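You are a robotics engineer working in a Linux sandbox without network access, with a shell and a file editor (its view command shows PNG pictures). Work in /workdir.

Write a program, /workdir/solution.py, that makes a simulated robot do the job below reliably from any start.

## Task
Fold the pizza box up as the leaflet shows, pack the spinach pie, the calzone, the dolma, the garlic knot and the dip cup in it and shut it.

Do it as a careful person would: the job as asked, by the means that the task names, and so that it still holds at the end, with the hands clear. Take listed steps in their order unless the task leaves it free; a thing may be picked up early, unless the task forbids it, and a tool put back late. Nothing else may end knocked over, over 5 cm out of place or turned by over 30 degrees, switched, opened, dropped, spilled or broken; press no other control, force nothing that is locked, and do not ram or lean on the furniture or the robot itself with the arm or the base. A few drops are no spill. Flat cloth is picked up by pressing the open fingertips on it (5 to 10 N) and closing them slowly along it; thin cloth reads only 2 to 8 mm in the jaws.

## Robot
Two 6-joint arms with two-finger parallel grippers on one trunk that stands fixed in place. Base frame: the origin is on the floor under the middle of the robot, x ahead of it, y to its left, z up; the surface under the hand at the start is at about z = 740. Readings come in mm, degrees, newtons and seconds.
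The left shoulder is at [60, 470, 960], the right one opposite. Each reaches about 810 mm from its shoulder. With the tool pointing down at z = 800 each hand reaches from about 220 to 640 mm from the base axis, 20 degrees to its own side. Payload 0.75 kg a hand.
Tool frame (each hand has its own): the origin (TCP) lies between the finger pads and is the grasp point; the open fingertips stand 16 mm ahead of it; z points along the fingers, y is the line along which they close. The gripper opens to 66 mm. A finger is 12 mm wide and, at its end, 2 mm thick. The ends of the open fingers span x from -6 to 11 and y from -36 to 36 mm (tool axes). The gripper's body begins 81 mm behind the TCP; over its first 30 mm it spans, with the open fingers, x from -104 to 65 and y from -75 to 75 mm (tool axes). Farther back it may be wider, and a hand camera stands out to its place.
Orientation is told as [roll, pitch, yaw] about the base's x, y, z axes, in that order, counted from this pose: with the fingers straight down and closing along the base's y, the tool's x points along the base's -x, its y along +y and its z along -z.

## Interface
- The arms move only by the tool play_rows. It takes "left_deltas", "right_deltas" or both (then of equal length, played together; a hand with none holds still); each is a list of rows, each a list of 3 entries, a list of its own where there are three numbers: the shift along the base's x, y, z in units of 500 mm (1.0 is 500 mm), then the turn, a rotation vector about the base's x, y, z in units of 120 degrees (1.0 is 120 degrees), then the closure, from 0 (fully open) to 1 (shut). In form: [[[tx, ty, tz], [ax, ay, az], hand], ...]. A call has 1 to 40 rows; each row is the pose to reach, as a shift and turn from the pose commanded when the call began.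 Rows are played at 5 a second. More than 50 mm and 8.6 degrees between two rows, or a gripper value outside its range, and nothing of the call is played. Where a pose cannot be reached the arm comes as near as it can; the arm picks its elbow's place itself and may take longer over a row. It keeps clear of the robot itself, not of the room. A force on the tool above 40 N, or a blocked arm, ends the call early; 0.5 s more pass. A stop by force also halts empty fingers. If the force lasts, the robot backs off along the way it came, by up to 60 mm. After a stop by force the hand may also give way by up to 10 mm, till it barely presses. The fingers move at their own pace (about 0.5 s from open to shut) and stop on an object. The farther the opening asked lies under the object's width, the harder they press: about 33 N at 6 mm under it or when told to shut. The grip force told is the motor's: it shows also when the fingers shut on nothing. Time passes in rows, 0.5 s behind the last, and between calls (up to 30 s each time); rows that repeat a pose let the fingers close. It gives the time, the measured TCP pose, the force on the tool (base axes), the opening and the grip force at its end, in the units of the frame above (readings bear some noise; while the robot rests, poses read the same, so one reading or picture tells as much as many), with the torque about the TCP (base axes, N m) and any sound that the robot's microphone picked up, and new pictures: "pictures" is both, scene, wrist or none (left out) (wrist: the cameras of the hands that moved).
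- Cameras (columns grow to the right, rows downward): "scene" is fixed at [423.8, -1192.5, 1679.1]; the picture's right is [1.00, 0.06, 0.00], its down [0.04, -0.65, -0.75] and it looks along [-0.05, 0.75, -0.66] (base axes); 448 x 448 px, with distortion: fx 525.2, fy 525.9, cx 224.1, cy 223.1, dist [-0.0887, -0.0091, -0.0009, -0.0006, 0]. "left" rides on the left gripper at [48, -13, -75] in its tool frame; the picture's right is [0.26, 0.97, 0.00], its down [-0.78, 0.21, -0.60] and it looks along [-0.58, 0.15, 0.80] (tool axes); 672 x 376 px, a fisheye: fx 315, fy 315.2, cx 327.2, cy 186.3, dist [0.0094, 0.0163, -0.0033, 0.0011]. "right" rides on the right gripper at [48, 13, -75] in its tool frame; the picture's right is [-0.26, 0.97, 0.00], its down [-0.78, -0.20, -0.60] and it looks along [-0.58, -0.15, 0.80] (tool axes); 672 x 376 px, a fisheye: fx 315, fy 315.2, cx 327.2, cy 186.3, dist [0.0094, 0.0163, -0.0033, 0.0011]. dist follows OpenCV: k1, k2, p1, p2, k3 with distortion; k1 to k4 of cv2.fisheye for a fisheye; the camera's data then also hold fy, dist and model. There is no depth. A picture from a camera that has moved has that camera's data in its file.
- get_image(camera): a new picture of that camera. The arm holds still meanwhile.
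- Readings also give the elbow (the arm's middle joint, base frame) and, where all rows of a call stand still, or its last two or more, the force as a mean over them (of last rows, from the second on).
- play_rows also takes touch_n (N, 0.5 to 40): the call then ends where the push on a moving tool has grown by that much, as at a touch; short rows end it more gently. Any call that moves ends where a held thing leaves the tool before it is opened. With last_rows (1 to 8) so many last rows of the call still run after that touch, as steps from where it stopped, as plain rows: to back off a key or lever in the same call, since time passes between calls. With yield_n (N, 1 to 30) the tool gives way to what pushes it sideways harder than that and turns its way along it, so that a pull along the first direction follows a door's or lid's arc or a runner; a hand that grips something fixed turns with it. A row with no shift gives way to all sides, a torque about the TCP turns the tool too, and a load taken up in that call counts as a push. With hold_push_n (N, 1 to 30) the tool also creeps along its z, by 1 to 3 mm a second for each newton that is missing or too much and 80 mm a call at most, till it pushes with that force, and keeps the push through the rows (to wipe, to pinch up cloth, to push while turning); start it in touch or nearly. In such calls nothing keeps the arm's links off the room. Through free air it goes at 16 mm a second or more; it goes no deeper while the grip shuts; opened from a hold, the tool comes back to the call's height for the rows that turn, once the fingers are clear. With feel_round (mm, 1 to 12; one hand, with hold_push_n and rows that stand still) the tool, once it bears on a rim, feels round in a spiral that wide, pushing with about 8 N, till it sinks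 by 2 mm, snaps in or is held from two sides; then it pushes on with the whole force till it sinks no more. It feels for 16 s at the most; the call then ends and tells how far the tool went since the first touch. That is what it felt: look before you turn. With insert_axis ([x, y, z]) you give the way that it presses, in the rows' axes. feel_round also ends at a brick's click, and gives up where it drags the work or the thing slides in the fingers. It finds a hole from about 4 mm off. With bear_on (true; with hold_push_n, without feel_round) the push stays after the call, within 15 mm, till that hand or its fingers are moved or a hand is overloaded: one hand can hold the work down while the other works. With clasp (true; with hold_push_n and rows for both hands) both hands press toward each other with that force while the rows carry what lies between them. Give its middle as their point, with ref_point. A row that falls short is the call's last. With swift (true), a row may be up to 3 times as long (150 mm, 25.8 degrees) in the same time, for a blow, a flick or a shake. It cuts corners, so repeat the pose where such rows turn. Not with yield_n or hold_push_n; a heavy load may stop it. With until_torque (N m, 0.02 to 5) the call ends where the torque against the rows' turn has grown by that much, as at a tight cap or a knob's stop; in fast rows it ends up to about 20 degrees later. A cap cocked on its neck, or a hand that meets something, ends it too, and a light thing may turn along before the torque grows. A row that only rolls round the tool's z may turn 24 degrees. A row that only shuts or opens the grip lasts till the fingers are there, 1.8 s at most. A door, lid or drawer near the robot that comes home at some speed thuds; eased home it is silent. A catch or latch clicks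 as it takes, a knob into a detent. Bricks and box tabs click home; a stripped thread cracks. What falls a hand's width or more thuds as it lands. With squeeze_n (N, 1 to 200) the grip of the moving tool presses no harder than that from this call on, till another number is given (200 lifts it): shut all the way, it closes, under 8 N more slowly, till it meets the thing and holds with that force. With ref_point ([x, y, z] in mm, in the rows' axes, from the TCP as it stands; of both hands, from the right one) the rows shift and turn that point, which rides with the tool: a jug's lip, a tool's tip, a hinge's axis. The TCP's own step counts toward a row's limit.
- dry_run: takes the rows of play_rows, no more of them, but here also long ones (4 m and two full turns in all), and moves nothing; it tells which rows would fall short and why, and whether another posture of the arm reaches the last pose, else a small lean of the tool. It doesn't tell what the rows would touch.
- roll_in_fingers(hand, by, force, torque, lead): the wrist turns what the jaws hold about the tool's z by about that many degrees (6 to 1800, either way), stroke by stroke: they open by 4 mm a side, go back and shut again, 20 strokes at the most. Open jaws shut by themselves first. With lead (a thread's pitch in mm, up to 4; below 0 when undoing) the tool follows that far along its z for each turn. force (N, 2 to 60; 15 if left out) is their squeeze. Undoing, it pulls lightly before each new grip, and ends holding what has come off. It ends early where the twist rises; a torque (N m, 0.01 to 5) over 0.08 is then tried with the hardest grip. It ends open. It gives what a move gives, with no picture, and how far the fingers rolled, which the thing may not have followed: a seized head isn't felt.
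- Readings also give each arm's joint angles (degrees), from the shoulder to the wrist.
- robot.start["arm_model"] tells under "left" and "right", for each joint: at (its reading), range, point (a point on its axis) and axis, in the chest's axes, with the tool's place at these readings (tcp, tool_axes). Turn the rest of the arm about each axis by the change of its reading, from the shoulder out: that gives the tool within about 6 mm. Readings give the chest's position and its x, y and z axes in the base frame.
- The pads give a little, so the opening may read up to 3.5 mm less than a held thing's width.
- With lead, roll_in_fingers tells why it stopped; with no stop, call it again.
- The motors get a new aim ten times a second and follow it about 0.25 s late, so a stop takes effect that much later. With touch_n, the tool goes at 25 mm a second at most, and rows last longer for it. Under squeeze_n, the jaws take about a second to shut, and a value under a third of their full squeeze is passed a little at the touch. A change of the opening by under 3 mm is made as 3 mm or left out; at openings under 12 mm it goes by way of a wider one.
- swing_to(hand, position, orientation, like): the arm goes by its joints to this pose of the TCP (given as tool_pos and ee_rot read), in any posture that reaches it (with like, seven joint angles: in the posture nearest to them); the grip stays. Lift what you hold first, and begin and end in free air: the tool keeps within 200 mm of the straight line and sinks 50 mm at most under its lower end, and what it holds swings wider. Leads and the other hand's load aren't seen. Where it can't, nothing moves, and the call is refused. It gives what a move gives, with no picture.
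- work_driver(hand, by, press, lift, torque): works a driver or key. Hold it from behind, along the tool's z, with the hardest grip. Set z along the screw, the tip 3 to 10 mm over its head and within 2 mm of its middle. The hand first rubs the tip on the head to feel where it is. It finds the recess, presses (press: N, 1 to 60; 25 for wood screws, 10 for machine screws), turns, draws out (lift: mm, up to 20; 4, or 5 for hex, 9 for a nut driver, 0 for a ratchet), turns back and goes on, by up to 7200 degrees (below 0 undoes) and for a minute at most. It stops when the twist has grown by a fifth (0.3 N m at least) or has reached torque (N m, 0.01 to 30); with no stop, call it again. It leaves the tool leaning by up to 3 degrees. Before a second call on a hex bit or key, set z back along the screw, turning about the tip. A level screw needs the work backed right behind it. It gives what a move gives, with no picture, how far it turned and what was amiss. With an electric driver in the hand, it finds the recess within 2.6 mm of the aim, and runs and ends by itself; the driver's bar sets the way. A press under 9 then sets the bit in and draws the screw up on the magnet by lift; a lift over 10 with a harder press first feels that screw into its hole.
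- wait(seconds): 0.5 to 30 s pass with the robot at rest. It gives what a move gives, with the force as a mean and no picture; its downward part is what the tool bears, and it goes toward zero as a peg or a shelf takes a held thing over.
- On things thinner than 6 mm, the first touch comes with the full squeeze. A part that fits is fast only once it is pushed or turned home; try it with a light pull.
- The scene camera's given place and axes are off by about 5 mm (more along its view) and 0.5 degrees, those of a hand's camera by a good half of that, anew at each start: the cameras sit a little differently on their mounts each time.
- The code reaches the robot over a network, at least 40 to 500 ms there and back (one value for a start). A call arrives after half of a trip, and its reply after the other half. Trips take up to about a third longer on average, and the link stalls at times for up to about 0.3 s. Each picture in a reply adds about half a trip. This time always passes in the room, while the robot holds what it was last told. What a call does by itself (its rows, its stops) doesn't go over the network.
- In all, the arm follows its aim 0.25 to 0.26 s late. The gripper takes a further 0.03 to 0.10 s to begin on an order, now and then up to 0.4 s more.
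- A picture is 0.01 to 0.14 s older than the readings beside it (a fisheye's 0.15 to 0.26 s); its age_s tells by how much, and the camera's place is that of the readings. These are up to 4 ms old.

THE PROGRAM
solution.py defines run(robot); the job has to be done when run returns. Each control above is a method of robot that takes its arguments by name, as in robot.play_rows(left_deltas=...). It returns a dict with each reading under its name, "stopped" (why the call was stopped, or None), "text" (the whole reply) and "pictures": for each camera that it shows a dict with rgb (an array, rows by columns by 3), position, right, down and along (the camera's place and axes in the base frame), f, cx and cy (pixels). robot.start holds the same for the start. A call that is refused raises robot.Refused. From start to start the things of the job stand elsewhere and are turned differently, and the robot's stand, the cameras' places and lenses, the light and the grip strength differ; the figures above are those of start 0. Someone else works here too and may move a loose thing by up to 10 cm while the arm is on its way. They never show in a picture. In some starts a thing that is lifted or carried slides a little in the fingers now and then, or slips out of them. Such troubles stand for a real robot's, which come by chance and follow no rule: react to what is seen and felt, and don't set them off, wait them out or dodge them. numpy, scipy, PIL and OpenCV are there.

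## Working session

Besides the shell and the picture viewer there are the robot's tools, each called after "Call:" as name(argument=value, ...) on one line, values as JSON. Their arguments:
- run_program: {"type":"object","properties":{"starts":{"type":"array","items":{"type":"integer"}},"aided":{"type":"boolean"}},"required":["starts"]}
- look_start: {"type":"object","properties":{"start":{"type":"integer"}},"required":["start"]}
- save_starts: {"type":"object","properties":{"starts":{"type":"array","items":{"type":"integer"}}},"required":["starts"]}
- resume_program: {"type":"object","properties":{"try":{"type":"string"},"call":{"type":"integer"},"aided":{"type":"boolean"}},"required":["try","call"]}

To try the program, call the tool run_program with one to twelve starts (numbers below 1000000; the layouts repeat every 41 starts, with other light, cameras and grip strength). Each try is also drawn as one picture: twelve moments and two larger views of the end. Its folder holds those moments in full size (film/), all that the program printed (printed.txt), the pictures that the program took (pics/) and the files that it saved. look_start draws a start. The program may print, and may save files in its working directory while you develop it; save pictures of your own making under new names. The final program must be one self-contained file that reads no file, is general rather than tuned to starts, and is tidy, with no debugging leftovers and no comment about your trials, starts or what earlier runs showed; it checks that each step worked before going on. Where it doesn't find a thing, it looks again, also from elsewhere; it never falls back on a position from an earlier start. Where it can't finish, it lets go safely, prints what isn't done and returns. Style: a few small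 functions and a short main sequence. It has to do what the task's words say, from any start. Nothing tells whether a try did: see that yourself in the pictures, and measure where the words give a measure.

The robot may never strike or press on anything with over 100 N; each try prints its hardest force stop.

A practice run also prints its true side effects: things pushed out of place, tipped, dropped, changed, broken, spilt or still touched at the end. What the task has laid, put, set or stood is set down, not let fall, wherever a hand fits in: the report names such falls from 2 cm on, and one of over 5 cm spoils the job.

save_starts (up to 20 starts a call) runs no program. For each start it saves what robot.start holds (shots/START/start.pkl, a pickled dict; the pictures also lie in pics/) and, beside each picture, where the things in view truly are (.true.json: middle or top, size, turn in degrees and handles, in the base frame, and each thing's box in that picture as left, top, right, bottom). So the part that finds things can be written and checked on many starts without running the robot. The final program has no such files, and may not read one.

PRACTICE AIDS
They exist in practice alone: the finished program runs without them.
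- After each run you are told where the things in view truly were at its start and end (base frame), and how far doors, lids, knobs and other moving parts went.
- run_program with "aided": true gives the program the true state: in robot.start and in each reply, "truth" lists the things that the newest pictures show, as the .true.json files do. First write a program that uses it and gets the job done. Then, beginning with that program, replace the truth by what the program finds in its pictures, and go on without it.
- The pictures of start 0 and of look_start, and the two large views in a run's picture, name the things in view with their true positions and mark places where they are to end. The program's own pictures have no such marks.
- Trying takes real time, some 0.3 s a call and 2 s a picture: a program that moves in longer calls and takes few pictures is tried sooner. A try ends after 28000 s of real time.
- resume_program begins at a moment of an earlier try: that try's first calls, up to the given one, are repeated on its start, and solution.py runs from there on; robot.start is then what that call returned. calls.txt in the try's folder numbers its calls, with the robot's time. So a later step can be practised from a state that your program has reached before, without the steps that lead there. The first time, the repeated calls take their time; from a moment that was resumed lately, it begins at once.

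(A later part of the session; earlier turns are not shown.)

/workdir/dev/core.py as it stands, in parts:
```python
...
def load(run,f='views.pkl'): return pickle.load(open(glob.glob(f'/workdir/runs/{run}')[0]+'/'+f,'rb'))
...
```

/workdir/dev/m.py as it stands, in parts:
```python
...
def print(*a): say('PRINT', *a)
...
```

```bash
cd /workdir; cat src/i_food.py src/e_food.py
```

```text
# ---------------------------------------------------------------- moving the foods

SQUEEZE = 4    # soft food keeps a dent from about 7 N on
CARRY = 60    # how high a food is lifted: just over the walls
# Where each food goes in the box (x, y, yaw), in the order of packing. The row with the calzone lies to the robot's left.
SLOTS = {'dolma': (50, -38, 90), 'dip cup': (-47, -32, 0), 'garlic knot': (9, -38, 0),
         'spinach pie': (42, 37, 0), 'calzone': (-35, 38, 0)}
Target = namedtuple('Target', 'cost pose z')
Transfer = namedtuple('Transfer', 'cost arm pick put target')


def in_box(job, name, pose, slack=0):
    origin, axes = job.box.frame()
    return (abs((footprint(name, pose) - origin) @ axes + 2 * Y)[:, :2] <= 77 + slack).all()


def packed(job, name):
    return in_box(job, name, job.foods[name], 4)


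def box_targets(job, name):
    """Places in the box, the nearer to the food's own slot the better."""
    x, y, yaw = SLOTS[name]
    slot, (origin, axes) = np.array([x, y * job.mirror - 1, 0]), job.box.frame()
    spots = [*(slot + grid(range(-6, 7, 3), range(-6, 7, 3)).reshape(-1, 3)), *grid(range(-64, 65, 8), range(-64, 65, 8)).reshape(-1, 3)]
    targets = [Target(np.linalg.norm(spot - slot) + 20 * (twist % 180 > 0), np.r_[(origin + axes @ spot)[:2], job.box.pose[2] + yaw + twist], 4)
               for spot in spots for twist in (0, 90, 180, 270)]
    return [target for target in targets if in_box(job, name, target.pose)]


def table_targets(job, name, busy):
    """Places on the table outside the busy area, the nearer to the food and to easy reach the better."""
    spare = cv2.distanceTransform(np.uint8(job.ground & ~busy), cv2.DIST_L2, 5) * MAP_STEP
    size = np.linalg.norm(footprint(name, NONE), axis=1).max()
    spots = MAP[::4, ::4][(spare > size + 12)[::4, ::4]]
    return [Target(np.linalg.norm(spot[:2] - job.foods[name][:2]) / 20 + abs(spot[0] - 400) / 12 + abs(spot[1]) / 20,
                   np.r_[spot[:2], yaw], 1) for spot in spots if 260 < spot[0] < 600 for yaw in (0, 90, 180, 270)]


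def plan_transfer(job, name, targets, margin):
    """The best arm, grip and target for a food: upright, within reach, and with `margin` mm round food and fingers."""
    kind, pose, room = KINDS[name], job.foods[name], Room(job, name)
    floor, best = 3 * in_box(job, name, pose, 20), Transfer(np.inf, *[None] * 4)
    outline = np.vstack([np.linspace(a, b, 6) for a, b in zip(footprint(name, NONE), np.roll(footprint(name, NONE), 1, 0))] + [NONE])

    def tight(points, wanted):
        clear = room.around(points)
        return np.inf if clear < 1 else 3 * max(wanted - clear, 0)

    def grip(place, z, R, gap):
        return Way(np.array([*place[:2], z + kind.level]) + kind.depth * R[:, 2], R, min(kind.width + gap, OPEN))

    def reaches(arm, way):
        return all(arm.solve(way.tip + rise * Z, way.R)[1] > 2 for rise in (0, CARRY + 4))

    targets = [t._replace(cost=t.cost + tight(outline @ turn(t.pose[2] * Z).T + [*t.pose[:2], 10], margin)) for t in targets]
    targets = sorted((t for t in targets if t.cost < np.inf), key=lambda t: t.cost)
    round_food = len(kind.turns) == 1
    twists = range(0, 360, 30) if round_food else (0, 180)
    leans = sorted(product((0, 10, -10, 20, -20, 30, -30), (0, 6, -6, 12, -12)), key=lambda l: abs(l[0]) + 4 * abs(l[1]))
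    for (lean, tilt), twist, arm in product(leans, twists, job.arms):
        cost, R = abs(lean) / 2 + 2 * abs(tilt), hand(0, lean, tilt)
        pick = grip(pose, floor, turn((pose[2] + twist) * Z) @ R, 18)
        if not targets or cost + targets[0].cost >= best.cost or not reaches(arm, pick):
            continue
        if room.around(hand_points(pick)) < 3:
            pick = pick._replace(opening=kind.width + 9)
            cost += 10
        cost += tight(hand_points(pick), 8) + abs(arm.solve(*pick[:2])[0][5]) / 100
        for target in targets[:400]:
            if cost + target.cost >= best.cost:
                break
            put = grip(target.pose, target.z, turn((target.pose[2] + twist * (not round_food)) * Z) @ R, 8)
            total = cost + target.cost + tight(hand_points(put), margin)
            if total < best.cost and reaches(arm, put):
                best = Transfer(total, arm, pick, put, target)
    return best if best.arm else None


def look_closely(job, name, arm, way):
    """Look at a food from just above a grip; tells how far it is from where it was thought to be."""
    above = Way(way.tip - 75 * way.R[:, 2], way.R, OPEN)
    above = above._replace(R=job.table.leaned(arm, above.tip, above.R))
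    view = View(job.table.travel(arm, above, hold=2, pictures='wrist')['pictures'][arm.name], arm)
    before = job.foods[name]
    pose, score = examine(name, [view], job.box, before, 20)
    if score < LIKE:
        job.seek_foods([name])
        return np.inf
    job.foods[name] = pose
    return np.linalg.norm(pose[:2] - before[:2])


def carry(job, name, plan):
    """Take a food, set it down at its target and let go; tells whether it stayed in the fingers all the way."""
    hands, arm, pick, put = job.table, plan.arm, plan.pick, plan.put

    def holding():
        return abs(arm.width - KINDS[name].width) < 10

    def let_go(way):
        hands.move(arm, way._replace(opening=max(way.opening, arm.width + 8)), hold=3, squeeze_n=200)
        hands.move(arm, Way(way.tip + CARRY * Z, way.R), step=15)

    hands.move(arm, pick._replace(tip=pick.tip + 40 * Z), hold=1)
    hands.move(arm, pick, step=8, hold=2)
    hands.move(arm, pick._replace(opening=0), hold=8, squeeze_n=SQUEEZE)
    if not holding():
        let_go(pick)
        return False
    try:
        hands.move(arm, Way(pick.tip + 10 * Z, pick.R), Way(pick.tip + CARRY * Z, pick.R), step=10, carrying=True)
        hands.travel(arm, Way(put.tip + CARRY * Z, put.R), height=CARRY, hold=1, carrying=True)
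        if holding():
            hands.move(arm, Way(put.tip + 25 * Z, put.R), step=10, hold=1, carrying=True)
            hands.move(arm, put._replace(opening=0), step=5, hold=2, carrying=True)
    except Trouble:
        if holding():
            hands.travel(arm, pick._replace(opening=0), height=CARRY + 10)
            let_go(pick)
        return False
    if not holding():
        return False
    let_go(put)
    job.foods[name] = plan.target.pose
    return True


def move_food(job, name, targets, margin):
    """Bring a food to the best of the targets, and see where it has ended up. False if none can be reached."""
    for _ in range(4):
        plan = plan_transfer(job, name, targets, margin)
        if plan is None:
            return False
        job.stand(job.table, next(arm for arm in job.arms if arm is not plan.arm), ASIDE)
        if look_closely(job, name, plan.arm, plan.pick) < 12:
            break
    arm, plan = plan.arm, plan_transfer(job, name, targets, margin)
    if plan and plan.arm is arm:
        job.table.travel(arm, plan.pick._replace(tip=plan.pick.tip + CARRY * Z), height=CARRY + 10)
        if carry(job, name, plan):
            look_closely(job, name, arm, plan.put)
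        else:
            job.seek_foods([name])
    return True


def pack(job, name):
    if not move_food(job, name, box_targets(job, name), 5):
        move_food(job, name, table_targets(job, name, busy_area(job)), 20)


def busy_area(job):
    """The part of the table that the box crosses on its way to the work places, and that the hands need there."""
    busy, box = np.zeros(MAP.shape[:2], np.uint8), deepcopy(job.box)
    areas = [np.array([(170, -325, 0), (560, -325, 0), (560, 390, 0), (170, 390, 0)])]
    for box.pose in np.linspace(job.box.pose, [*OUTER, 0], 12):
        areas += box.faces()
    for area in areas:
        cv2.fillPoly(busy, [np.int32((area - MAP[0, 0])[:, 1::-1] / MAP_STEP + .5)], 1)
    return cv2.dilate(busy, np.ones((5, 5))) > 0


def in_the_way(job):
    busy = busy_area(job)
    return [name for name, pose in job.foods.items() if not packed(job, name)
            and sample(busy, (footprint(name, pose) - MAP[0, 0])[:, 1::-1] / MAP_STEP).any()]


def clear_table(job):
    """Set the foods that lie in the way aside."""
    for _ in range(10):
        names = sorted(in_the_way(job), key=lambda name: -abs(job.foods[name][1]))
        if not any(move_food(job, name, table_targets(job, name, busy_area(job)), 20) for name in names):
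            return


# ---------------------------------------------------------------- the foods

def ring(a, b, z, y=0):
    return [(a * c, y + b * s, z) for c, s in zip(*cos_sin(np.arange(0, 360, 20)))]


def both_halves(z, *half):
    return [(s * x, y, z) for x, y in half for s in (1, -1)]


# shape: points whose hull shows in that colour, with the jaws closing along y; level: the height at which it
# is gripped, `depth` behind the fingertips; turns: the yaws at which it looks and grips differently.
Kind = namedtuple('Kind', 'colour shape width level depth turns')
PIE = (32, -20), (29, -23), (3, 22)
KINDS = {
    'spinach pie': Kind('dough', both_halves(0, *PIE) + both_halves(17, *PIE) + both_halves(22, (24, -18), (2, 15)),
                        46, 11, 7, range(0, 360, 5)),
    'calzone': Kind('dough', both_halves(3, (39, -21), (37, -5), (28, 10), (15, 18), (0, 20)) + ring(33, 17, 13, -3)
                    + ring(18, 9, 22, -3), 41, 11, 7, range(0, 360, 5)),
    'dolma': Kind('leaf', both_halves(10, (27, -12), (29, 0), (27, 12)) + both_halves(1, (26, -6), (26, 6))
                  + both_halves(20, (26, -6), (26, 6)), 24, 11, 7, range(0, 180, 5)),
    'garlic knot': Kind('dough', ring(17, 17, 1) + ring(21, 21, 9) + ring(14, 14, 21), 41, 11, 7, [0]),
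    'dip cup': Kind('blue', ring(27, 27, 24), 54, 22, 14, [0])}
LIKE = .73    # the least score with which a food counts as seen


def evidence(view, colour, box):
    """Per pixel: 1 where a food of that colour shows, -1 where table, card or another food does, else 0."""
    own = view.food[colour]
    if colour == 'dough':
        own = own | view.card & (cv2.dilate(view.cover(box.faces()), np.ones((7, 7))) == 0)
    return np.where(own, 1., -np.float32(view.table | view.card | np.any(list(view.food.values()), axis=0)))


def clearness(view, spot):
    """How much a view tells about a spot: the nearer and the steeper, the more."""
    ray = view.eye - spot
    return (200 * ray[..., 2] / (ray ** 2).sum(-1)) ** 2


def examine(name, views, box, spot, radius, step=1.):
    """The pose (x, y, yaw) near a spot at which a food best explains the pictures, and how well (1: fully)."""
    kind, size = KINDS[name], int(56 / step)
    span = step * np.arange(-size - int(radius / step), size + int(radius / step) + 1)
    patch = grid(spot[0] + span, spot[1] + span, kind.level)
    middle = patch[len(span) // 2, len(span) // 2]
    seen = [(sample(evidence(view, kind.colour, box), view.project(patch)), view) for view in views]
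    seen = [(image, view.eye - middle, clearness(view, middle) * abs(image).mean()) for image, view in seen]
    seen = sorted(seen, key=lambda s: -s[2])[:3]
    floor, best = .05 * sum(s[2] for s in seen) + 1e-9, (-1, None)
    for yaw in kind.turns:
        shape, sums = np.array(kind.shape) @ turn(yaw * Z).T, 0
        for image, ray, weight in seen:
            flat = shape - (shape[:, 2:] - kind.level) * ray / ray[2]
            inside = np.zeros((2 * size + 1,) * 2, np.uint8)
            cv2.fillConvexPoly(inside, cv2.convexHull(np.int32(8 * (flat[:, 1::-1] / step + size))), 1, shift=3)
            around = (cv2.distanceTransform(1 - inside, cv2.DIST_L2, 3) < 8 / step) - inside
            sums = sums + weight * np.array([cv2.matchTemplate(part, np.float32(mask / mask.sum()), cv2.TM_CCORR)
                                             for mask in (inside, around) for part in (image, abs(image))])
        score = (sums[0] / (sums[1] + floor) - sums[2] / (sums[3] + floor)) / 2
        if score.max() > best[0]:
            i, j = np.mean(np.nonzero(score > score.max() - .01), axis=1)
            best = score.max(), np.array([*(patch[size, size, :2] + step * np.array([i, j])), yaw])
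    return best[1], best[0]


def find_foods(names, views, box):
    """The poses of those of the named foods that the pictures show anywhere on the table."""
    found = {}
    for colour in {KINDS[name].colour for name in names}:
        wanted = [name for name in names if KINDS[name].colour == colour]
        plane = MAP + KINDS[wanted[0]].level * Z
        seen = [sample(evidence(view, colour, box), view.project(plane)) * clearness(view, plane) for view in views]
        share = sum(seen) / (np.abs(seen).sum(0) + .01)
        peaks = (cv2.blur(share, (5, 5)) - cv2.blur(share, (25, 25))) * (MAP[..., 0] > 170) * (cv2.blur(share, (3, 3)) > .2)
        spots = []
        while peaks.max() > .4 and len(spots) < len(wanted) + 4:
            spots.append(MAP[np.unravel_index(peaks.argmax(), peaks.shape)])
            peaks[np.linalg.norm(MAP - spots[-1], axis=-1) < 46] = 0
        fits = [[examine(name, views, box, spot, 24, 2.) for spot in spots] for name in wanted]
        scores = np.array([[score for _, score in row] for row in fits]).reshape(len(wanted), len(spots))
        for i, j in zip(*linear_sum_assignment(scores, maximize=True)):
            if scores[i, j] > LIKE:
                found[wanted[i]] = fits[i][j][0]
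    return found


def footprint(name, pose):
    """A food's outline seen from above."""
    plan = cv2.convexHull(np.float32(KINDS[name].shape)[:, :2].copy())[:, 0]
    return np.c_[plan, np.zeros(len(plan))] @ turn(pose[2] * Z).T + [*pose[:2], 0]
```

```bash
cd /workdir; cat src/c_view.py src/e_fit.py; cat dev/m.py dev/wrap.py dev/mk.sh
```

```text
# ---------------------------------------------------------------- pictures

def sample(image, uv):
    """The image's values at pixel positions of any shape; 0 outside it."""
    grid = np.float32(uv).reshape(len(uv), -1, 2)
    values = cv2.remap(np.float32(image), grid, None, cv2.INTER_LINEAR)
    return values.reshape(uv.shape[:-1] + image.shape[2:])


class View:
    """A picture, its camera, and its colours as they differ from the table's."""

    def __init__(self, picture, carrier):
        self.picture, self.carrier, self.q = picture, carrier, carrier.q
        p, R = carrier.told
        axes = carrier.flip @ np.array([picture['right'], picture['down'], picture['along']]).T
        self.mount = R.T @ (carrier.flip @ (picture['position'] - TABLE) - p), R.T @ axes
        self.slip = np.zeros(6)    # what the carrier's errors leave unexplained in this one picture
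        self.place()
        self.classify()

    def classify(self):
        rgb = cv2.GaussianBlur(np.float32(self.picture['rgb']), (0, 0), .7) + 4
        greenish = (rgb[..., 1] > 1.1 * rgb[..., 0]) & (rgb[..., 1] > .95 * rgb[..., 2]) & (rgb[..., 1] > 60)
        rgb /= np.median(rgb[greenish], axis=0) if greenish.any() else 128
        red, green, blue = np.moveaxis(rgb, 2, 0)
        warm, blue, light = np.log(red / green), np.log(blue / green), np.log(green)
        self.redness = red - green
        self.table = (abs(warm) < .12) & (abs(blue) < .11) & (light > -1)
        self.card = (warm > .22) & (blue < -.02) & (light > -.9)
        yellow = -blue - warm / 3
        self.food = {'dough': (yellow > .07 - .2 * np.minimum(light, 0)) & (warm > .22) & (light > -.5),
                     'blue': (blue > .3) & (warm < .1),
                     'leaf': (yellow > .11) & (warm < .26) & (light < -.22) & (light > -1.3)}

    def place(self):
        p, axes = self.carrier.camera(self, self.carrier.error)
        self.eye, self.axes = p + self.slip[:3], turn(self.slip[3:]) @ axes

    def pixels(self, seen):
        """The pixels of points given in the camera's axes."""
        c, k = self.picture, self.picture['dist']
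        x, y, z = np.moveaxis(seen, -1, 0)
        if c['model'] == 'fisheye':
            r = np.hypot(x, y) + 1e-9
            angle = np.arctan2(r, z)
            scale = angle * np.polyval([*k[3::-1], 1], angle ** 2) / r
            x, y = x * scale, y * scale
        else:
            x, y = x / z, y / z
            r2 = np.minimum(x * x + y * y, 1)
            scale = np.polyval([k[4], k[1], k[0], 1], r2) + 2 * (k[2] * y + k[3] * x)
            x, y = x * scale + k[3] * r2, y * scale + k[2] * r2
        return np.stack([c['f'] * x + c['cx'], c['fy'] * y + c['cy']], -1)

    def project(self, points):
        return self.pixels((points - self.eye) @ self.axes)

    def cover(self, polygons):
        """The pixels that these polygons cover."""
        mask = np.zeros(self.table.shape, np.uint8)
        for polygon in polygons:
            cv2.fillPoly(mask, [np.int32(self.project(polygon) * 8)], 1, shift=3)
        return mask

    def votes(self):
        return np.float32(self.card) - self.table


def match_outline(view, rims, faces, reach):
    """Look, within `reach` pixels of the box's expected outline, for steps from card to table.

    Returns which rim points have one, how far off it is (pixels), and the pixels that each moves per mm.
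    """
    points, along, normal = rims[:3]
    uv, mask = view.project(points), view.cover(faces)
    out = unit(view.project(points + along) - uv) @ [[0, 1], [-1, 0]]
    half = abs(((view.project(points + 1.5 * normal) - uv) * out).sum(1))[:, None]
    out *= 1 - 2 * (sample(mask, uv + (half + 2) * out) > .5)[:, None]
    edge = uv + half * out
    free = sum(sample(mask, edge + k * out) for k in (2, 4, 6)) < .5
    index = np.flatnonzero(free & along.any(1) & (sample(mask, edge - 3 * out) > .5))
    if not len(index):
        return index, np.zeros(0), np.zeros((0, 3))
    steps = np.arange(-reach, reach + .1, .5)

    def profile(image, shift):
        return sample(image, edge[index, None] + (steps + shift)[:, None] * out[index, None])

    drop = profile(view.redness, -1) - profile(view.redness, 1)
    score = drop * (profile(view.card, -3) > .5) * (profile(view.table, 3.5) > .5) / (1 + (steps / reach) ** 2)
    peak = (abs(steps - steps[score.argmax(1), None]) <= 1.5) * np.maximum(drop - .04, 0) ** 2
    found = score.max(1) > .05
    index, offset = index[found], (peak @ steps)[found] / peak.sum(1)[found]
    gain = [((view.project(points[index] + axis) - uv[index]) * out[index]).sum(1) for axis in (X, Y, Z)]
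    return index, offset, np.transpose(gain)


def camera_motion(view):
    """The camera's shift and turn for one unit of each of its carrier's errors."""
    carrier = view.carrier
    p, axes = carrier.camera(view, carrier.error)
    moved = [carrier.camera(view, carrier.error + step) for step in .01 * np.eye(len(carrier.error))]
    return np.array([np.r_[q - p, rotvec(other @ axes.T)] for q, other in moved]).T / .01


def fingertip_offsets(view):
    """Where the open fingers' outer corners show in the plane of their tips, less where they belong."""
    offsets = []
    for s in (1, -1):
        plane = grid(np.arange(-8, 20, .1), s * np.arange(22, 48, .1), TIP[2])
        value = sample(view.picture['rgb'].max(2), view.pixels((plane - view.mount[0]) @ view.mount[1]))
        _, labels, stats, _ = cv2.connectedComponentsWithStats(np.uint8(value <= np.percentile(value, [5, 60]).mean()))
        i, j = np.nonzero(labels == 1 + stats[1:, cv2.CC_STAT_AREA].argmax())
        corner = np.argsort(i - j)[-30:]
        offsets.append(plane[i[corner], j[corner], :2].mean(0) - [7.9, 33.6 * s])
    return np.array(offsets)


class Gauge:
    """Fits the box, and with it the errors of arms and cameras, to the box's outline in pictures."""

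    SLIP = np.array([.8] * 3 + [.12] * 3)

    def __init__(self, carriers):
        self.carriers = carriers
        ends = np.cumsum([len(c.SPREAD) for c in carriers])
        self.slot = {c: slice(end - len(c.SPREAD), end) for c, end in zip(carriers, ends)}
        self.known = np.diag(np.concatenate([c.SPREAD for c in carriers]) ** -2.)
        self.errors = np.zeros(ends[-1])

    def adopt(self, errors):
        for carrier, slot in self.slot.items():
            carrier.error = errors[slot]

    def sight_fingers(self, views):
        """Learn how a hand's camera sits, from where the fingertips show in its pictures."""
        J, offsets = np.zeros((4, len(self.errors))), np.median([fingertip_offsets(v) for v in views], axis=0)
        for s, rows in ((1, J[:2]), (-1, J[2:])):
            ray = np.array([7.9, 33.6 * s, TIP[2]]) - views[0].mount[0]
            onto_plane = (np.eye(3) - np.outer(ray, Z) / ray[2])[:2]
            rows[:, self.slot[views[0].carrier]][:, 15:] = -onto_plane @ np.c_[np.eye(3), np.radians(np.cross(np.eye(3), ray).T)]
        self.known = self.known + J.T @ J / .15 ** 2
        self.errors = self.errors + np.linalg.solve(self.known, J.T @ (offsets.ravel() - J @ self.errors) / .15 ** 2)
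        self.adopt(self.errors)

    def fit(self, box, views, doubt, reaches):
        """Fit `box` in place. `doubt` is how far each crease may be from its present angle.

        Returns the outline's support (matched points), and the errors with what is then known of them.
        """
        n, m = len(self.errors), 3 + len(CREASES)
        start = np.r_[self.errors, box.pose, list(box.angle.values()), np.zeros(6 * len(views))]
        prior = np.diag(np.r_[np.ones(n), 100, 100, 30, [doubt[c] for c in CREASES], np.tile(self.SLIP, len(views))] ** -2.)
        prior[:n, :n] = self.known
        x, motions = start.copy(), [camera_motion(view) for view in views]
        for reach in reaches:
            A, b, support = prior.copy(), prior @ (start - x), []
            rims, faces = box.rims(), box.faces()
            for i, view in enumerate(views):
                view.slip = x[n + m + 6 * i:][:6]
                view.place()
                index, offset, gain = match_outline(view, rims, faces, reach)
                points, J = rims[0][index], np.zeros((len(index), len(x)))
                camera = -np.c_[gain, np.radians(np.cross(points - view.eye, gain))].reshape(-1, 6)
                J[:, self.slot[view.carrier]] = camera @ motions[i]
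                J[:, n:n + 3] = np.c_[gain[:, :2], np.radians(np.cross(points - box.frame()[0], gain)[:, 2])]
                J[:, n + 3:n + m] = np.einsum('pck,pk->pc', rims[3][index], gain)
                J[:, n + m + 6 * i:][:, :6] = camera
                weight = 1 / (1 + reach ** 2 / 16) / (1 + (4 * offset / reach) ** 2)
                A += J.T @ (J * weight[:, None])
                b += J.T @ (offset * weight)
                support.append((abs(offset) < 1.2).sum())
            x = x + np.linalg.solve(A, b)
            self.adopt(x[:n])
            box.pose, box.angle = x[n:n + 3], dict(zip(CREASES, x[n + 3:n + m]))
        self.adopt(self.errors)
        self.cov = np.linalg.inv(A)
        return np.array(support), (x[:n], np.linalg.inv(self.cov[:n, :n]))

    def learn(self, errors, known):
        self.errors, self.known = errors, known
        self.adopt(errors)


def grid(xs, ys, z=0.):
    return np.stack(np.broadcast_arrays(np.asarray(xs, float)[:, None], ys, z), -1)


MAP_STEP = 4
MAP = grid(np.arange(0, 900, MAP_STEP), np.arange(-720, 720, MAP_STEP))


def search(box, views, yaws):
    """The pose at which the box's plan best covers the card that the pictures show on the table."""
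    seen = sum(sample(view.votes(), view.project(MAP)) for view in views) * np.float32(MAP[..., 0] > 150)
    size, best = 110, (-np.inf, None)
    seen = cv2.copyMakeBorder(np.tanh(seen / 2), *[size] * 4, cv2.BORDER_CONSTANT, value=0)
    for yaw in yaws:
        plan = np.zeros((2 * size + 1,) * 2, np.uint8)
        for face in box.faces((NONE, turn(yaw * Z))):
            cv2.fillPoly(plan, [np.int32(np.round(face[:, 1::-1] / MAP_STEP)) + size], 1)
        plan = np.float32(2. * plan - cv2.dilate(plan, cv2.getStructuringElement(cv2.MORPH_ELLIPSE, (17, 17))))
        _, score, _, (j, i) = cv2.minMaxLoc(cv2.matchTemplate(seen, plan, cv2.TM_CCORR))
        if score > best[0]:
            best = score, np.array([*MAP[i, j, :2], yaw])
    return best[1]


def scan_crease(box, name, views):
    """Set a crease to the angle at which the box covers the most card and the least table."""
    votes, expected, scores = [view.votes() for view in views], box.angle[name], {}
    for angle in range(-60 if 'ear' in name.split() else 0, 141, 5):
        box.angle[name] = angle
        faces = box.faces()
        covered = sum((view.cover(faces) * vote).sum() for view, vote in zip(views, votes))
        scores[angle] = covered - 2 * abs(angle - expected)
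    box.angle[name] = max(scores, key=scores.get)


def misfit(box, views):
    """The share of the box's place in the pictures at which the table shows instead."""
    faces = box.faces()
    masks = [cv2.erode(view.cover(faces), np.ones((5, 5))) > 0 for view in views]
    table, card = (sum(getattr(view, kind)[mask].sum() for view, mask in zip(views, masks)) for kind in ('table', 'card'))
    return (table + 1) / (table + card + 1)


RESUME = None
def truthbox(T, m=1):
    A = []; B = []
    if 'pizza box' in T: A.append(0j); B.append(complex(*T['pizza box']['centre'][:2]))
    for k, v in {'front wall': 96.6j, 'back wall': -96.7j, 'left side': 91.5, 'right side': -91.5}.items():
        if 'pizza box ' + k in T: A.append(v); B.append(complex(*T['pizza box ' + k]['pivot'][:2]))
    if len(A) < 2: return None
    A = np.array(A); B = np.array(B); z = ((B - B.mean()) * np.conj(A - A.mean())).sum(); z /= abs(z); c = B.mean() - z * A.mean()
    yaw = np.degrees(np.angle(z)); b = Box(c.real, m * c.imag, yaw if m > 0 else (360 - yaw) % 360 - 180)
    for n in CREASES:
        k = n.replace('far', 'left' if m > 0 else 'right').replace('near', 'right' if m > 0 else 'left').replace('wing', 'lid wing').replace('flap', 'lid flap')
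        b.angle[n] = T.get('pizza box ' + k, {}).get('now', np.nan)
    return b
def abbr(n): return ''.join(w[0] for w in n.split()) if ' ' in n and n not in ('far wing', 'near wing') else {'far wing': 'Fwg', 'near wing': 'Nwg'}.get(n, n)
def spy(owner, name, after):
    f = getattr(owner, name) if owner else globals()[name]
    def g(*a, **k):
        r = f(*a, **k); after(r, *a, **k); return r
    setattr(owner, name, g) if owner else globals().__setitem__(name, g)
def _pics(job, *a, **k): job.robot.truth = {}; return _p(job, *a, **k)
_p = Job.pictures; Job.pictures = _pics
def _fit(job, views, changed=(), yaws=(), learn=False):
    t = job.robot; pickle.dump((job, views, changed, yaws, t.truth), open('fit%03d.pkl' % t.n, 'wb')) if not len(yaws) or not job.foods else 0
    r = _f(job, views, changed, yaws, learn); tb = truthbox(t.truth, job.mirror); b = job.box
    say(t.n, 'fit' if r else 'NOFIT', int(job.quality[0]), '%.3f' % job.quality[1], b.pose.round(), (b.pose - tb.pose).round(1) if tb else '',
        *['%s=%.0f/%.0f' % (abbr(n), a, tb.angle[n] if tb else np.nan) for n, a in b.angle.items() if n in changed or tb and abs(a - tb.angle[n]) > 4])
    return r
_f = Job.fit_box; Job.fit_box = _fit
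JOB = []
spy(Job, '__init__', lambda r, job, *a: JOB.append(job))
def _close(r, name, views, box, spot, radius, step=1.):
    if step != 1: return
    job = JOB[-1]; t = job.robot; pose, score = r; T = t.fresh.get(name)
    pickle.dump((job, name, views, spot, t.truth), open('food%03d.pkl' % t.n, 'wb'))
    say(t.n, 'see', name[:5], pose.round(), '%.2f' % score, 'd=%.0f' % np.linalg.norm(pose[:2] - spot[:2]), T and (pose[:2] - np.array(T['centre'][:2]) * [1, job.mirror]).round(), T and (T['tilt'] or ''))
spy(None, 'examine', _close)
def _seek(names, views, box):
    t = JOB[-1].robot; pickle.dump((JOB[-1], views, t.truth), open('seek%03d.pkl' % t.n, 'wb')); return _ff(names, views, box)
_ff = find_foods; find_foods = _seek
spy(None, 'carry', lambda r, job, name, plan: say(job.robot.n, 'carry' if r else 'CARRYFAIL', name[:5], plan.arm.name[0], 'cost %.0f' % plan.cost, plan.target.pose.round(), 'w', plan.arm.width))
spy(Job, 'seek_foods', lambda r, job, names, *a: say(job.robot.n, 'seek', *[(n[:4], *map(int, job.foods[n])) for n in names]))
TRACE = ()
_mb = Hands.move_both
def _traced(hands, plans, **k):
    if not any(f.name in TRACE for f in traceback.extract_stack()) or any(f.name in ('travel', 'locate') for f in traceback.extract_stack()): r = _mb(hands, plans, **k); _mv(r, hands, plans); return r
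    ways = list(zip(*plans.values())); heard = ''
    for i, w in enumerate(ways):
        r = _mb(hands, {a: [x] for a, x in zip(plans, w)}, **dict(k, pictures=CAMS, hold=k.get('hold', 0) if i == len(ways) - 1 else 0)); _mv(r, hands, plans); heard += r['heard']
    return dict(r, heard=heard)
CAMS = 'scene'
def _mv(r, hands, plans, **k):
    t = hands.robot
    for a in plans: LOG.append('%d %s %s e%s F%s w%.1f %s' % (t.n, 'FK'[a.side < 0], hands.goal(a).tip.round(), hands.miss(a).round(1), hands.goal(a).force.round(), a.width, r['heard']))
    tb = t.fresh and [(abbr(n[10:]), round(x['now'])) for n, x in t.fresh.items() if abs(x.get('now', 0)) > 2]
    if tb: LOG.append('      ' + ' '.join('%s=%d' % x for x in sorted(tb)) + ' ' + str([t.fresh.get('pizza box', {}).get(k, '') for k in ('centre', 'tilt')]))
LOG = []; Hands.move_both = _traced
STAGE = [0]
def _att(job, step):
    t = job.robot; pickle.dump((job, t.n, STAGE[0]), open('stage%03d.pkl' % t.n, 'wb')); say(t.n, '==', step.what); _a(job, step)
_a = attempt; attempt = _att
def print(*a): say('PRINT', *a)
def run(robot):
    t = Tape(robot); first = 0; t0 = time.time()
    try:
        if RESUME:
            job, t.n, first = pickle.load(open('/workdir/runs/%s/stage%03d.pkl' % RESUME, 'rb')); job.robot = t; JOB.append(job)
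        else: job = survey(t, t.start)
        for STAGE[0], stage in list(enumerate(stages()))[first:globals().get('LAST')]:
            achieve(job, stage, globals().get('TRIES', 5))
        for arm in job.arms: job.stand(job.table, arm, ASIDE)
        say('DONE')
    except Trouble as e: say('GAVE UP', e)
    except Exception: say(traceback.format_exc())
    finally:
        say(t.n, 'calls', round(time.time() - t0), 's real')
        open('out.txt', 'w').write('\n'.join(OUT) + '\n'); open('log.txt', 'w').write('\n'.join(LOG).replace('. ', ' ').replace('  ', ' ').replace('  ', ' ') + '\n'); pickle.dump(t.t, open('tape.pkl', 'wb'))

# ================================================================ DEV WRAPPER
import pickle, sys, types, time, traceback
np.set_printoptions(suppress=True, precision=1, linewidth=200)
OUT = []
def say(*a): OUT.append(' '.join(str(x) for x in a).replace('. ', ' ').replace('  ', ' ').replace('  ', ' '))
_sol = sys.modules['sol'] = types.ModuleType('sol')
for _n, _c in list(globals().items()):
    if isinstance(_c, type) and _c.__module__ == Trouble.__module__ and _c is not Trouble: _c.__module__ = 'sol'; setattr(_sol, _n, _c)
def _pack(p): return dict(p, rgb=cv2.imencode('.png', p['rgb'])[1])
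def _unpack(p): return dict(p, rgb=cv2.imdecode(p['rgb'], 1))
def _vget(v): return dict(picture=_pack(v.picture), carrier=v.carrier, q=v.q, mount=v.mount, slip=v.slip, eye=v.eye, axes=v.axes)
def _vset(v, d): v.__dict__.update(d); v.picture = _unpack(v.picture); v.classify()
View.__getstate__ = _vget; View.__setstate__ = _vset
class Tape:
    def __init__(s, robot, n=0): s.r = robot; s.start = robot.start; s.n = n; s.t = []; s.Refused = robot.Refused; s.truth = {}; s.see(robot.start)
    def see(s, r):
        s.fresh = {t['name']: t for t in r.get('truth', [])}; s.truth.update(s.fresh)
    def __reduce__(s): return (list, ())
    def __getattr__(s, n):
        def f(**k):
            r = getattr(s.r, n)(**k); s.n += 1; s.see(r)
            s.t.append((s.n, n, {a: b for a, b in r.items() if a != 'pictures'}))
            if r.get('stopped'): say(s.n, 'STOP', r['stopped'][:110])
            for l in r['text'].split('\n'):
                if 'out of reach' in l or 'short' in l: say(s.n, 'SHORT', l[:200])
            return r
        return f
#!/bin/sh
cd /workdir; cat src/[a-y]_*.py dev/wrap.py dev/m.py > solution.py; echo "$1" >> solution.py
```

```bash
cd /workdir; ls runs | tail -12; grep -n "SHORT" runs/060_start*/out.txt | cut -c1-260; python3 - <<'E'
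import pickle
t=pickle.load(open('runs/060_start12/tape.pkl','rb'))
for n,name,r in t:
    if 'out of reach' in r['text']:
        print(n,name); print(r['text'][:1500]); print({k:v for k,v in r.items() if k!='text'}); break
E
```

```text
057_start34
057_start36
057_start38
057_start6
057_start7
058_start0
059_start0
060_start12
060_start16
060_start2
060_start7
061_start2
runs/060_start12/out.txt:5:22 SHORT left hand out of reach, approached as far as the arm can: row 5 (row 5: the arm would meet the robot's body; short by 6.0 mm and 0.0 degrees)
runs/060_start12/out.txt:24:161 SHORT left hand out of reach, approached as far as the arm can: row 1 (row 1: the arm would meet the robot's body; short by 3.0 mm and 0.0 degrees)
22 play_rows
time: 81.0
left_tool_pos: [247.0, 341.3, 765.4]
left_ee_rot: [-0.9, 0.3, 116.8]
left_wrist_force: [0.8, -0.2, 2.3]
left_wrist_torque: [0.11, 0.09, 0.0]
left_width: 66.0
left_gripper_force: 0.1
left_joint angles: [35.1, 10.6, 0.0, 147.7, -1.7, 21.0, 153.5]
left_elbow: [153.1, 405.0, 1244.0]
left hand out of reach, approached as far as the arm can: row 5 (row 5: the arm would meet the robot's body; short by 6.0 mm and 0.0 degrees)
right_tool_pos: [338.2, -426.2, 999.0]
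right_ee_rot: [-2.1, 26.2, -1.1]
right_wrist_force: [-2.7, -0.5, -1.2]
right_wrist_torque: [0.06, -0.13, -0.02]
right_width: 66.0
right_gripper_force: 0.1
right_joint angles: [7.7, 3.9, 0.0, 101.0, 1.8, 101.3, 8.2]
right_elbow: [138.9, -459.0, 1255.0]
left joints allow a turn about the tool's z of: [310.0, -10.0]
chest position: [-0.2, -0.1, 960.1]
chest axes: [[1.0, 0.0, 0.0], [0.0, 1.0, 0.0], [0.0, 0.0, 1.0]]
{'stopped': None, 'time': 81.0, 'left_tool_pos': [247.0, 341.3, 765.4], 'left_ee_rot': [-0.9, 0.3, 116.8], 'left_wrist_force': [0.8, -0.2, 2.3], 'left_wrist_torque': [0.11, 0.09, 0.0], 'left_width': 66.0, 'left_gripper_force': 0.1, 'left_joint angles': [35.1, 10.6, 0.0, 147.7, -1.7, 21.0, 153.5], 'left_elbow': [153.1, 405.0, 1244.0], 'left hand out of reach, approached as far as the arm can': "row 5 (row 5: the arm would meet the robot's body; short by 6.0 mm and 0.0 degrees)", 'right_tool_pos': [338.2, -426.2, 999.0], 'right_ee_rot': [-2.1, 26.2, -1.1], 'right_wrist_force': [-2.7, -0.5, -1.2], 'right_wrist_torque': [0.06, -0.13, -0.02], 'right_width': 66.0, 'right_gripper_force': 0.1, 'right_joint angles': [7.7, 3.9, 0.0, 101.0, 1.8, 101.3, 8.2], 'right_elbow': [138.9, -459.0, 1255.0], "left joints allow a turn about the tool's z of": [310.0, -10.0], 'chest position': [-0.2, -0.1, 960.1], 'chest axes': [[1.0, 0.0, 0.0], [0.0, 1.0, 0.0], [0.0, 0.0, 1.0]], 'truth': [{'name': 'pizza box', 'centre': [384.0, 61.0, 741.0], 'size': [183.0, 193.0, 3.0], 'yaw': -171.0, 'tilt': 0, 'foot_top_z': [740.0, 743.0]}, {'name': 'spinach pie', 'centre': [249.0, 341.0, 751.0], 'size': [64.0, 46.0, 22.0], 'yaw': -58.0, 'tilt': 0, 'foot_top_z': [740.0, 762.0]}, {'name': 'pizza box inside', 'top': [385.0, 59.0, 743.0], 'size': [156.0, 156.0], 'yaw': -171.0}, {'name': 'calzone', 'centre':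 [626.0, 306.0, 751.0], 'size': [80.0, 41.0, 22.0], 'yaw': 12.0, 'tilt': 0, 'foot_top_z': [740.0, 762.0]}, {'name': 'dolma', 'centre': [325.0, -419.0, 750.0], 'size': [58.0, 24.0, 21.0], 'yaw': 70.0, 'tilt': 0, 'foot_top_z': [740.0, 761.0]}, {'name': 'garlic knot', 'centre': [259.0, -406.0, 751.0], 'size': [41.0, 41.0, 23.0], 'yaw': 44.0, 'tilt': 0, 'foot_top_z': [740.0, 763.0]}, {'name': 'dip cup', 'centre': [492.0, 283.0, 752.0], 'size': [54.0, 54.0, 24.0], 'yaw': -177.0, 'tilt': 0, 'foot_top_z': [740.0, 764.0]}, {'name': 'pizza box inner wall', 'centre': [356.0, 235.0, 741.0], 'handles': [[354.0, 251.0, 741.0]], 'moves': 'turns', 'axis': [0.99, 0.16, 0.0], 'pivot': [360.0, 211.0, 741.0], 'now': 0.0, 'shut_open': [90.0, 0.0]}, {'name': 'pizza box wall top', 'centre': [361.0, 208.0, 741.0], 'moves': 'turns', 'axis': [0.99, 0.16, 0.0], 'pivot': [361.0, 205.0, 741.0], 'now': -0.0, 'shut_open': [90.0, 0.0]}, {'name': 'pizza box right front ear', 'centre': [250.0, 163.0, 741.0], 'handles': [[251.0, 186.0, 741.0]], 'moves': 'turns', 'axis': [0.99, 0.16, 0.0], 'pivot': [254.0, 134.0, 741.0], 'now': -0.0, 'shut_open': [90.0, 0.0]}, {'name': 'pizza box front wall', 'centre': [365.0, 181.0, 741.0], 'moves': 'turns', 'axis': [0.99, 0.16, 0.0], 'pivot': [369.0, 156.0, 741.0], 'now': -0.0, 'shut_open': [90.0, 0.0]}, {'name': 'pizza box left front ear', 'centre': [479.0, 200.0, 741.0], 'handles': [[466.0, 221.0, 741.0]], 'moves': 'turns', 'axis': [0.99, 0.16, 0.0], 'pivot': [485.0, 171.0, 741.0], 'now': -0.0, 'shut_open': [90.0, 0.0]}, {'name': 'pizza box right side', 'centre': [270.0, 42.0, 741.0], 'moves': 'turns', 'axis': [-0.16, 0.99, 0.0], 'pivot': [294.0, 46.0, 741.0], 'now': 0.0, 'shut_open': [90.0, 0.0]}, {'name': 'pizza box lid flap', 'centre': [440.0, -284.0, 741.0], 'handles':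 [[442.0, -296.0, 741.0]], 'moves': 'turns', 'axis': [-0.99, -0.16, 0.0], 'pivot': [437.0, -264.0, 741.0], 'now': 0.0, 'shut_open': [90.0, 0.0]}, {'name': 'pizza box right lid wing', 'centre': [318.0, -194.0, 741.0], 'handles': [[306.0, -207.0, 741.0]], 'moves': 'turns', 'axis': [-0.16, 0.99, 0.0], 'pivot': [336.0, -187.0, 741.0], 'now': 0.0, 'shut_open': [90.0, 0.0]}, {'name': 'pizza box left side', 'centre': [499.0, 79.0, 741.0], 'moves': 'turns', 'axis': [0.16, -0.99, 0.0], 'pivot': [475.0, 75.0, 741.0], 'now': 0.0, 'shut_open': [90.0, 0.0]}]}
```

```bash
cd /workdir; cut -c1-170 runs/060_start2/out.txt | head -60
```

```text
17 fit 1085 0.000 [ 428 -93 -170.] [ 4.1 0 -0.2]
35 fit 1082 0.000 [428 93 -10.] [ 4.1 -0 0.3]
35 seek ('spin', 470, -348, 160) ('calz', 368, -436, 315) ('dolm', 402, 415, 15) ('garl', 536, 367, 0) ('dip ', 586, -282, 0)
35 == bring the blank within reach
37 see dolma [402 414 15.] 0.88 d=1 [ 3 -2.] 
47 carry dolma r cost 24 [400 448 0.] w 31.8
48 see dolma [400 449 0.] 0.88 d=1 [ 4 -2.] 
50 see garli [536 365 0.] 0.83 d=2 [ 3 -3.] 
60 carry garli r cost 34 [480 448 0.] w 48.6
61 see garli [480 448 0.] 0.83 d=1 [ 2 -2.] 
63 see spina [ 469 -349 160.] 0.91 d=1 [4 0.] 
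73 carry spina l cost 24 [ 416 -384 90.] w 54.2
74 see spina [ 414 -386 90.] 0.90 d=3 [ 3 -0.] 
76 see dip c [ 586 -284 0.] 0.91 d=2 [5 0.] 
86 carry dip c l cost 34 [ 496 -384 0.] w 61.9
87 see dip c [ 496 -384 0.] 0.92 d=0 [4 1.] 
96 fit 377 0.000 [415 128 -4.] [3.8 0.1 0.2]
105 fit 364 0.000 [411 133 -3.] [4.2 0.3 0.2]
114 fit 364 0.000 [409 133 -3.] [4.1 0 0.1]
123 fit 358 0.000 [408 133 -3.] [4 0.1 0.3]
132 fit 360 0.000 [407 134 -3.] [4.3 0.4 0.4]
151 fit 1623 0.001 [407 134 -2.] [4.2 0.5 0.4]
154 fit 367 0.000 [408 134 -2.] [4.7 0.9 0.5]
154 == fold the near side up
163 fit 359 0.000 [405 135 -2.] [4.5 1 0.2]
172 fit 358 0.000 [405 135 -2.] [4.8 0.9 0.3]
181 fit 357 0.000 [404 135 -2.] [4.3 0.5 0.4]
190 fit 353 0.000 [404 135 -2.] [4.9 0.6 0.1]
199 fit 357 0.000 [404 135 -2.] [4.6 0.6 0.5]
217 fit 455 0.000 [405 136 -2.] [4.2 1.2 0.4] ns=95/94 nfe=-37/-37 nbe=-38/-37
217 == fold the far side up
226 fit 364 0.000 [372 137 -2.] [4.1 0.9 0.3]
235 fit 303 0.000 [362 135 -1.] [4.5 0.7 0.4]
244 fit 294 0.000 [360 135 -1.] [4.5 0.6 0.3]
262 fit 323 0.000 [359 137 -1.] [5.1 0.6 0.2] fs=97/95 ffe=-40/-40 fbe=-40/-40
262 == fold the near back ear in
275 fit 322 0.000 [360 138 -1.] [ 5.5 0.3 -0 ] nbe=94/94
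275 == fold the far back ear in
288 fit 306 0.000 [358 140 0.] [5.3 0.5 0 ] fbe=94/94
288 == fold the near front ear in
301 fit 308 0.000 [359 141 -0.] [5.4 0.4 0.3] ns=95/90 nfe=88/88
301 == fold the far front ear in
314 fit 303 0.000 [359 144 0.] [4.9 0.4 0.4] ffe=88/89 ns=95/90
314 == roll the front wall in
341 fit 349 0.000 [360 145 0.] [ 5.3 -0.1 0.2] fw=89/89 wt=90/91 iw=90/88 ns=95/90
341 == fold the far wing up
359 fit 373 0.000 [362 142 -1.] [ 4.8 0.1 -0.1] Fwg=97/98 ns=96/90
359 == fold the flap up
368 fit 365 0.000 [359 138 -1.] [ 5.1 -0.3 0 ]
386 fit 354 0.000 [360 136 -1.] [ 5.3 -0.3 -0.1] flap=3/2 ns=95/90
386 == fold the flap up
404 fit 349 0.000 [361 135 -1.] [ 4.7 -0.2 -0.2] flap=67/66 ns=95/90
404 == fold the near wing up
413 fit 478 0.000 [391 136 0.] [4.1 0.5 0.2]
431 fit 514 0.000 [396 136 0.] [3.8 0.4 0 ] Nwg=88/89
431 == fold the near wing up
440 fit 571 0.000 [397 135 0.] [3.5 0.2 0.3] Nwg=105/102
440 == centre the box
449 fit 600 0.000 [401 48 -0.] [ 3.6 -0.3 0 ]
458 fit 612 0.000 [398 35 -1.] [ 4.5 0.4 -0 ] ffe=85/90
```

```bash
cd /workdir; awk '$1>=88 && $1<=135' runs/060_start2/log.txt | grep -v "^  " | cut -c1-110 | head -70
```

```text
88 F [436 142 20.] e[-2 0.9 0.8] F[0 0 0.] w0.0 
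89 F [436 142 4.] e[-4.1 2.8 -1.8] F[ 0 0 -8.] w0.0 
90 K [ 389 -134 20.] e[-0.6 0.9 0.8] F[0 0 0.] w0.0 
91 K [ 389 -134 4.] e[-3.4 -1.9 -2.2] F[ 0 0 -8.] w0.0 
92 F [396 185 4.] e[-2.7 2.6 -2 ] F[-2 2 -8.] w0.0 
92 K [396 -95 4.] e[ 1.3 -4.3 -1.9] F[ 0 3 -8.] w0.0 
93 F [396 185 29.] e[0.3 0.9 0.8] F[0 0 0.] w0.0 
93 K [396 -95 29.] e[-0.2 1.1 -0.7] F[0 0 0.] w0.0 
94 F [ 0 170 170.] e[ 1.3 -1.3 2.5] F[0 0 0.] w66.1 
95 K [ 0 -330 170.] e[ 0.4 0.7 -0.4] F[0 0 0.] w66.1 
97 F [419 178 20.] e[-0 0.3 1.1] F[0 0 0.] w0.0 
98 F [419 178 4.] e[-2 2.4 -1.9] F[ 0 0 -8.] w0.0 
99 K [ 398 -101 20.] e[-0.7 0.1 -0.3] F[0 0 0.] w0.0 
100 K [ 398 -101 4.] e[-2.6 -1.5 -2.1] F[ 0 0 -8.] w0.0 
101 F [396 185 4.] e[ 0.1 3.8 -1.9] F[-3 1 -8.] w0.0 
101 K [396 -95 4.] e[-0.2 -3.8 -2.1] F[-1 3 -8.] w0.0 
102 F [396 185 29.] e[-0.2 0.4 0.6] F[0 0 0.] w0.0 
102 K [396 -95 29.] e[ 2.6 1.3 -1 ] F[0 0 0.] w0.0 
103 F [ 0 170 170.] e[-1.3 -1.2 0.4] F[0 0 0.] w66.1 
104 K [ 0 -330 170.] e[ 1.8 2.4 -1.1] F[0 0 0.] w66.1 
106 F [413 183 20.] e[0.8 1.3 0.8] F[0 0 0.] w0.0 
107 F [413 183 4.] e[-2 2.8 -2.2] F[ 0 0 -8.] w0.0 
108 K [398 -97 20.] e[-0 -0.5 0.9] F[0 0 0.] w0.0 
109 K [398 -97 4.] e[-2.3 -2.5 -2.2] F[ 0 0 -8.] w0.0 
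110 F [396 185 4.] e[-1.2 3.5 -1.9] F[-3 0 -8.] w0.0 
110 K [396 -95 4.] e[-0.6 -3.8 -2.1] F[-2 2 -8.] w0.0 
111 F [396 185 29.] e[1.1 1.3 0.1] F[0 0 0.] w0.0 
111 K [396 -95 29.] e[ 0.9 -1 0.3] F[0 0 0.] w0.0 
112 F [ 0 170 170.] e[2.7 3.2 1.4] F[0 0 0.] w66.1 
113 K [ 0 -330 170.] e[0.3 3.6 2.8] F[0 0 0.] w66.1 
115 F [412 183 20.] e[ 1.2 1.1 -0.2] F[0 0 0.] w0.0 
116 F [412 183 4.] e[-1.9 3.5 -1.8] F[ 0 0 -8.] w0.0 
117 K [398 -96 20.] e[ 1.4 0.3 -0.1] F[0 0 0.] w0.0 
118 K [398 -96 4.] e[-1.7 -1.4 -2.2] F[ 0 0 -8.] w0.0 
119 F [396 185 4.] e[-1.1 3.4 -1.8] F[-3 0 -8.] w0.0 
119 K [396 -95 4.] e[-0.2 -2.5 -2.1] F[-2 2 -8.] w0.0 
120 F [396 185 29.] e[-0.9 1.8 0.1] F[0 0 0.] w0.0 
120 K [396 -95 29.] e[ 1.4 -0.6 -0.9] F[0 0 0.] w0.0 
121 F [ 0 170 170.] e[ 1.8 1.2 -0.4] F[0 0 0.] w66.1 
122 K [ 0 -330 170.] e[ 1.3 -0.1 1.8] F[0 0 0.] w66.1 
124 F [410 183 20.] e[ 1.8 -1.3 1 ] F[0 0 0.] w0.0 
125 F [410 183 4.] e[-1.9 1.9 -2 ] F[ 0 0 -8.] w0.0 
126 K [397 -96 20.] e[-0.3 -0.1 0.3] F[0 0 0.] w0.0 
127 K [397 -96 4.] e[-1.9 -2 -2 ] F[ 0 0 -8.] w0.0 
128 F [396 185 4.] e[-1 2.9 -2.1] F[-3 0 -8.] w0.0 
128 K [396 -95 4.] e[-0.8 -3.1 -1.9] F[-2 2 -8.] w0.0 
129 F [396 185 29.] e[ 0.4 0.4 -0.5] F[0 0 0.] w0.0 
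129 K [396 -95 29.] e[ 1.6 -1.1 -1.1] F[0 0 0.] w0.0 
130 F [ 0 170 170.] e[ 1.3 -0.9 -0 ] F[0 0 0.] w66.1 
131 K [ 0 -330 170.] e[1.5 0.4 1.7] F[0 0 0.] w66.1 
133 F [ 0 170 170.] e[ 0.6 -0.4 -1.3] F[0 0 0.] w66.1 
134 K [ -0 -330 170.] e[ 1.2 -0.7 -0.1] F[0 0 0.] w66.1 
135 F [-60 120 90.] e[ 0.1 -0.6 2.2] F[0 0 0.] w66.1 
```

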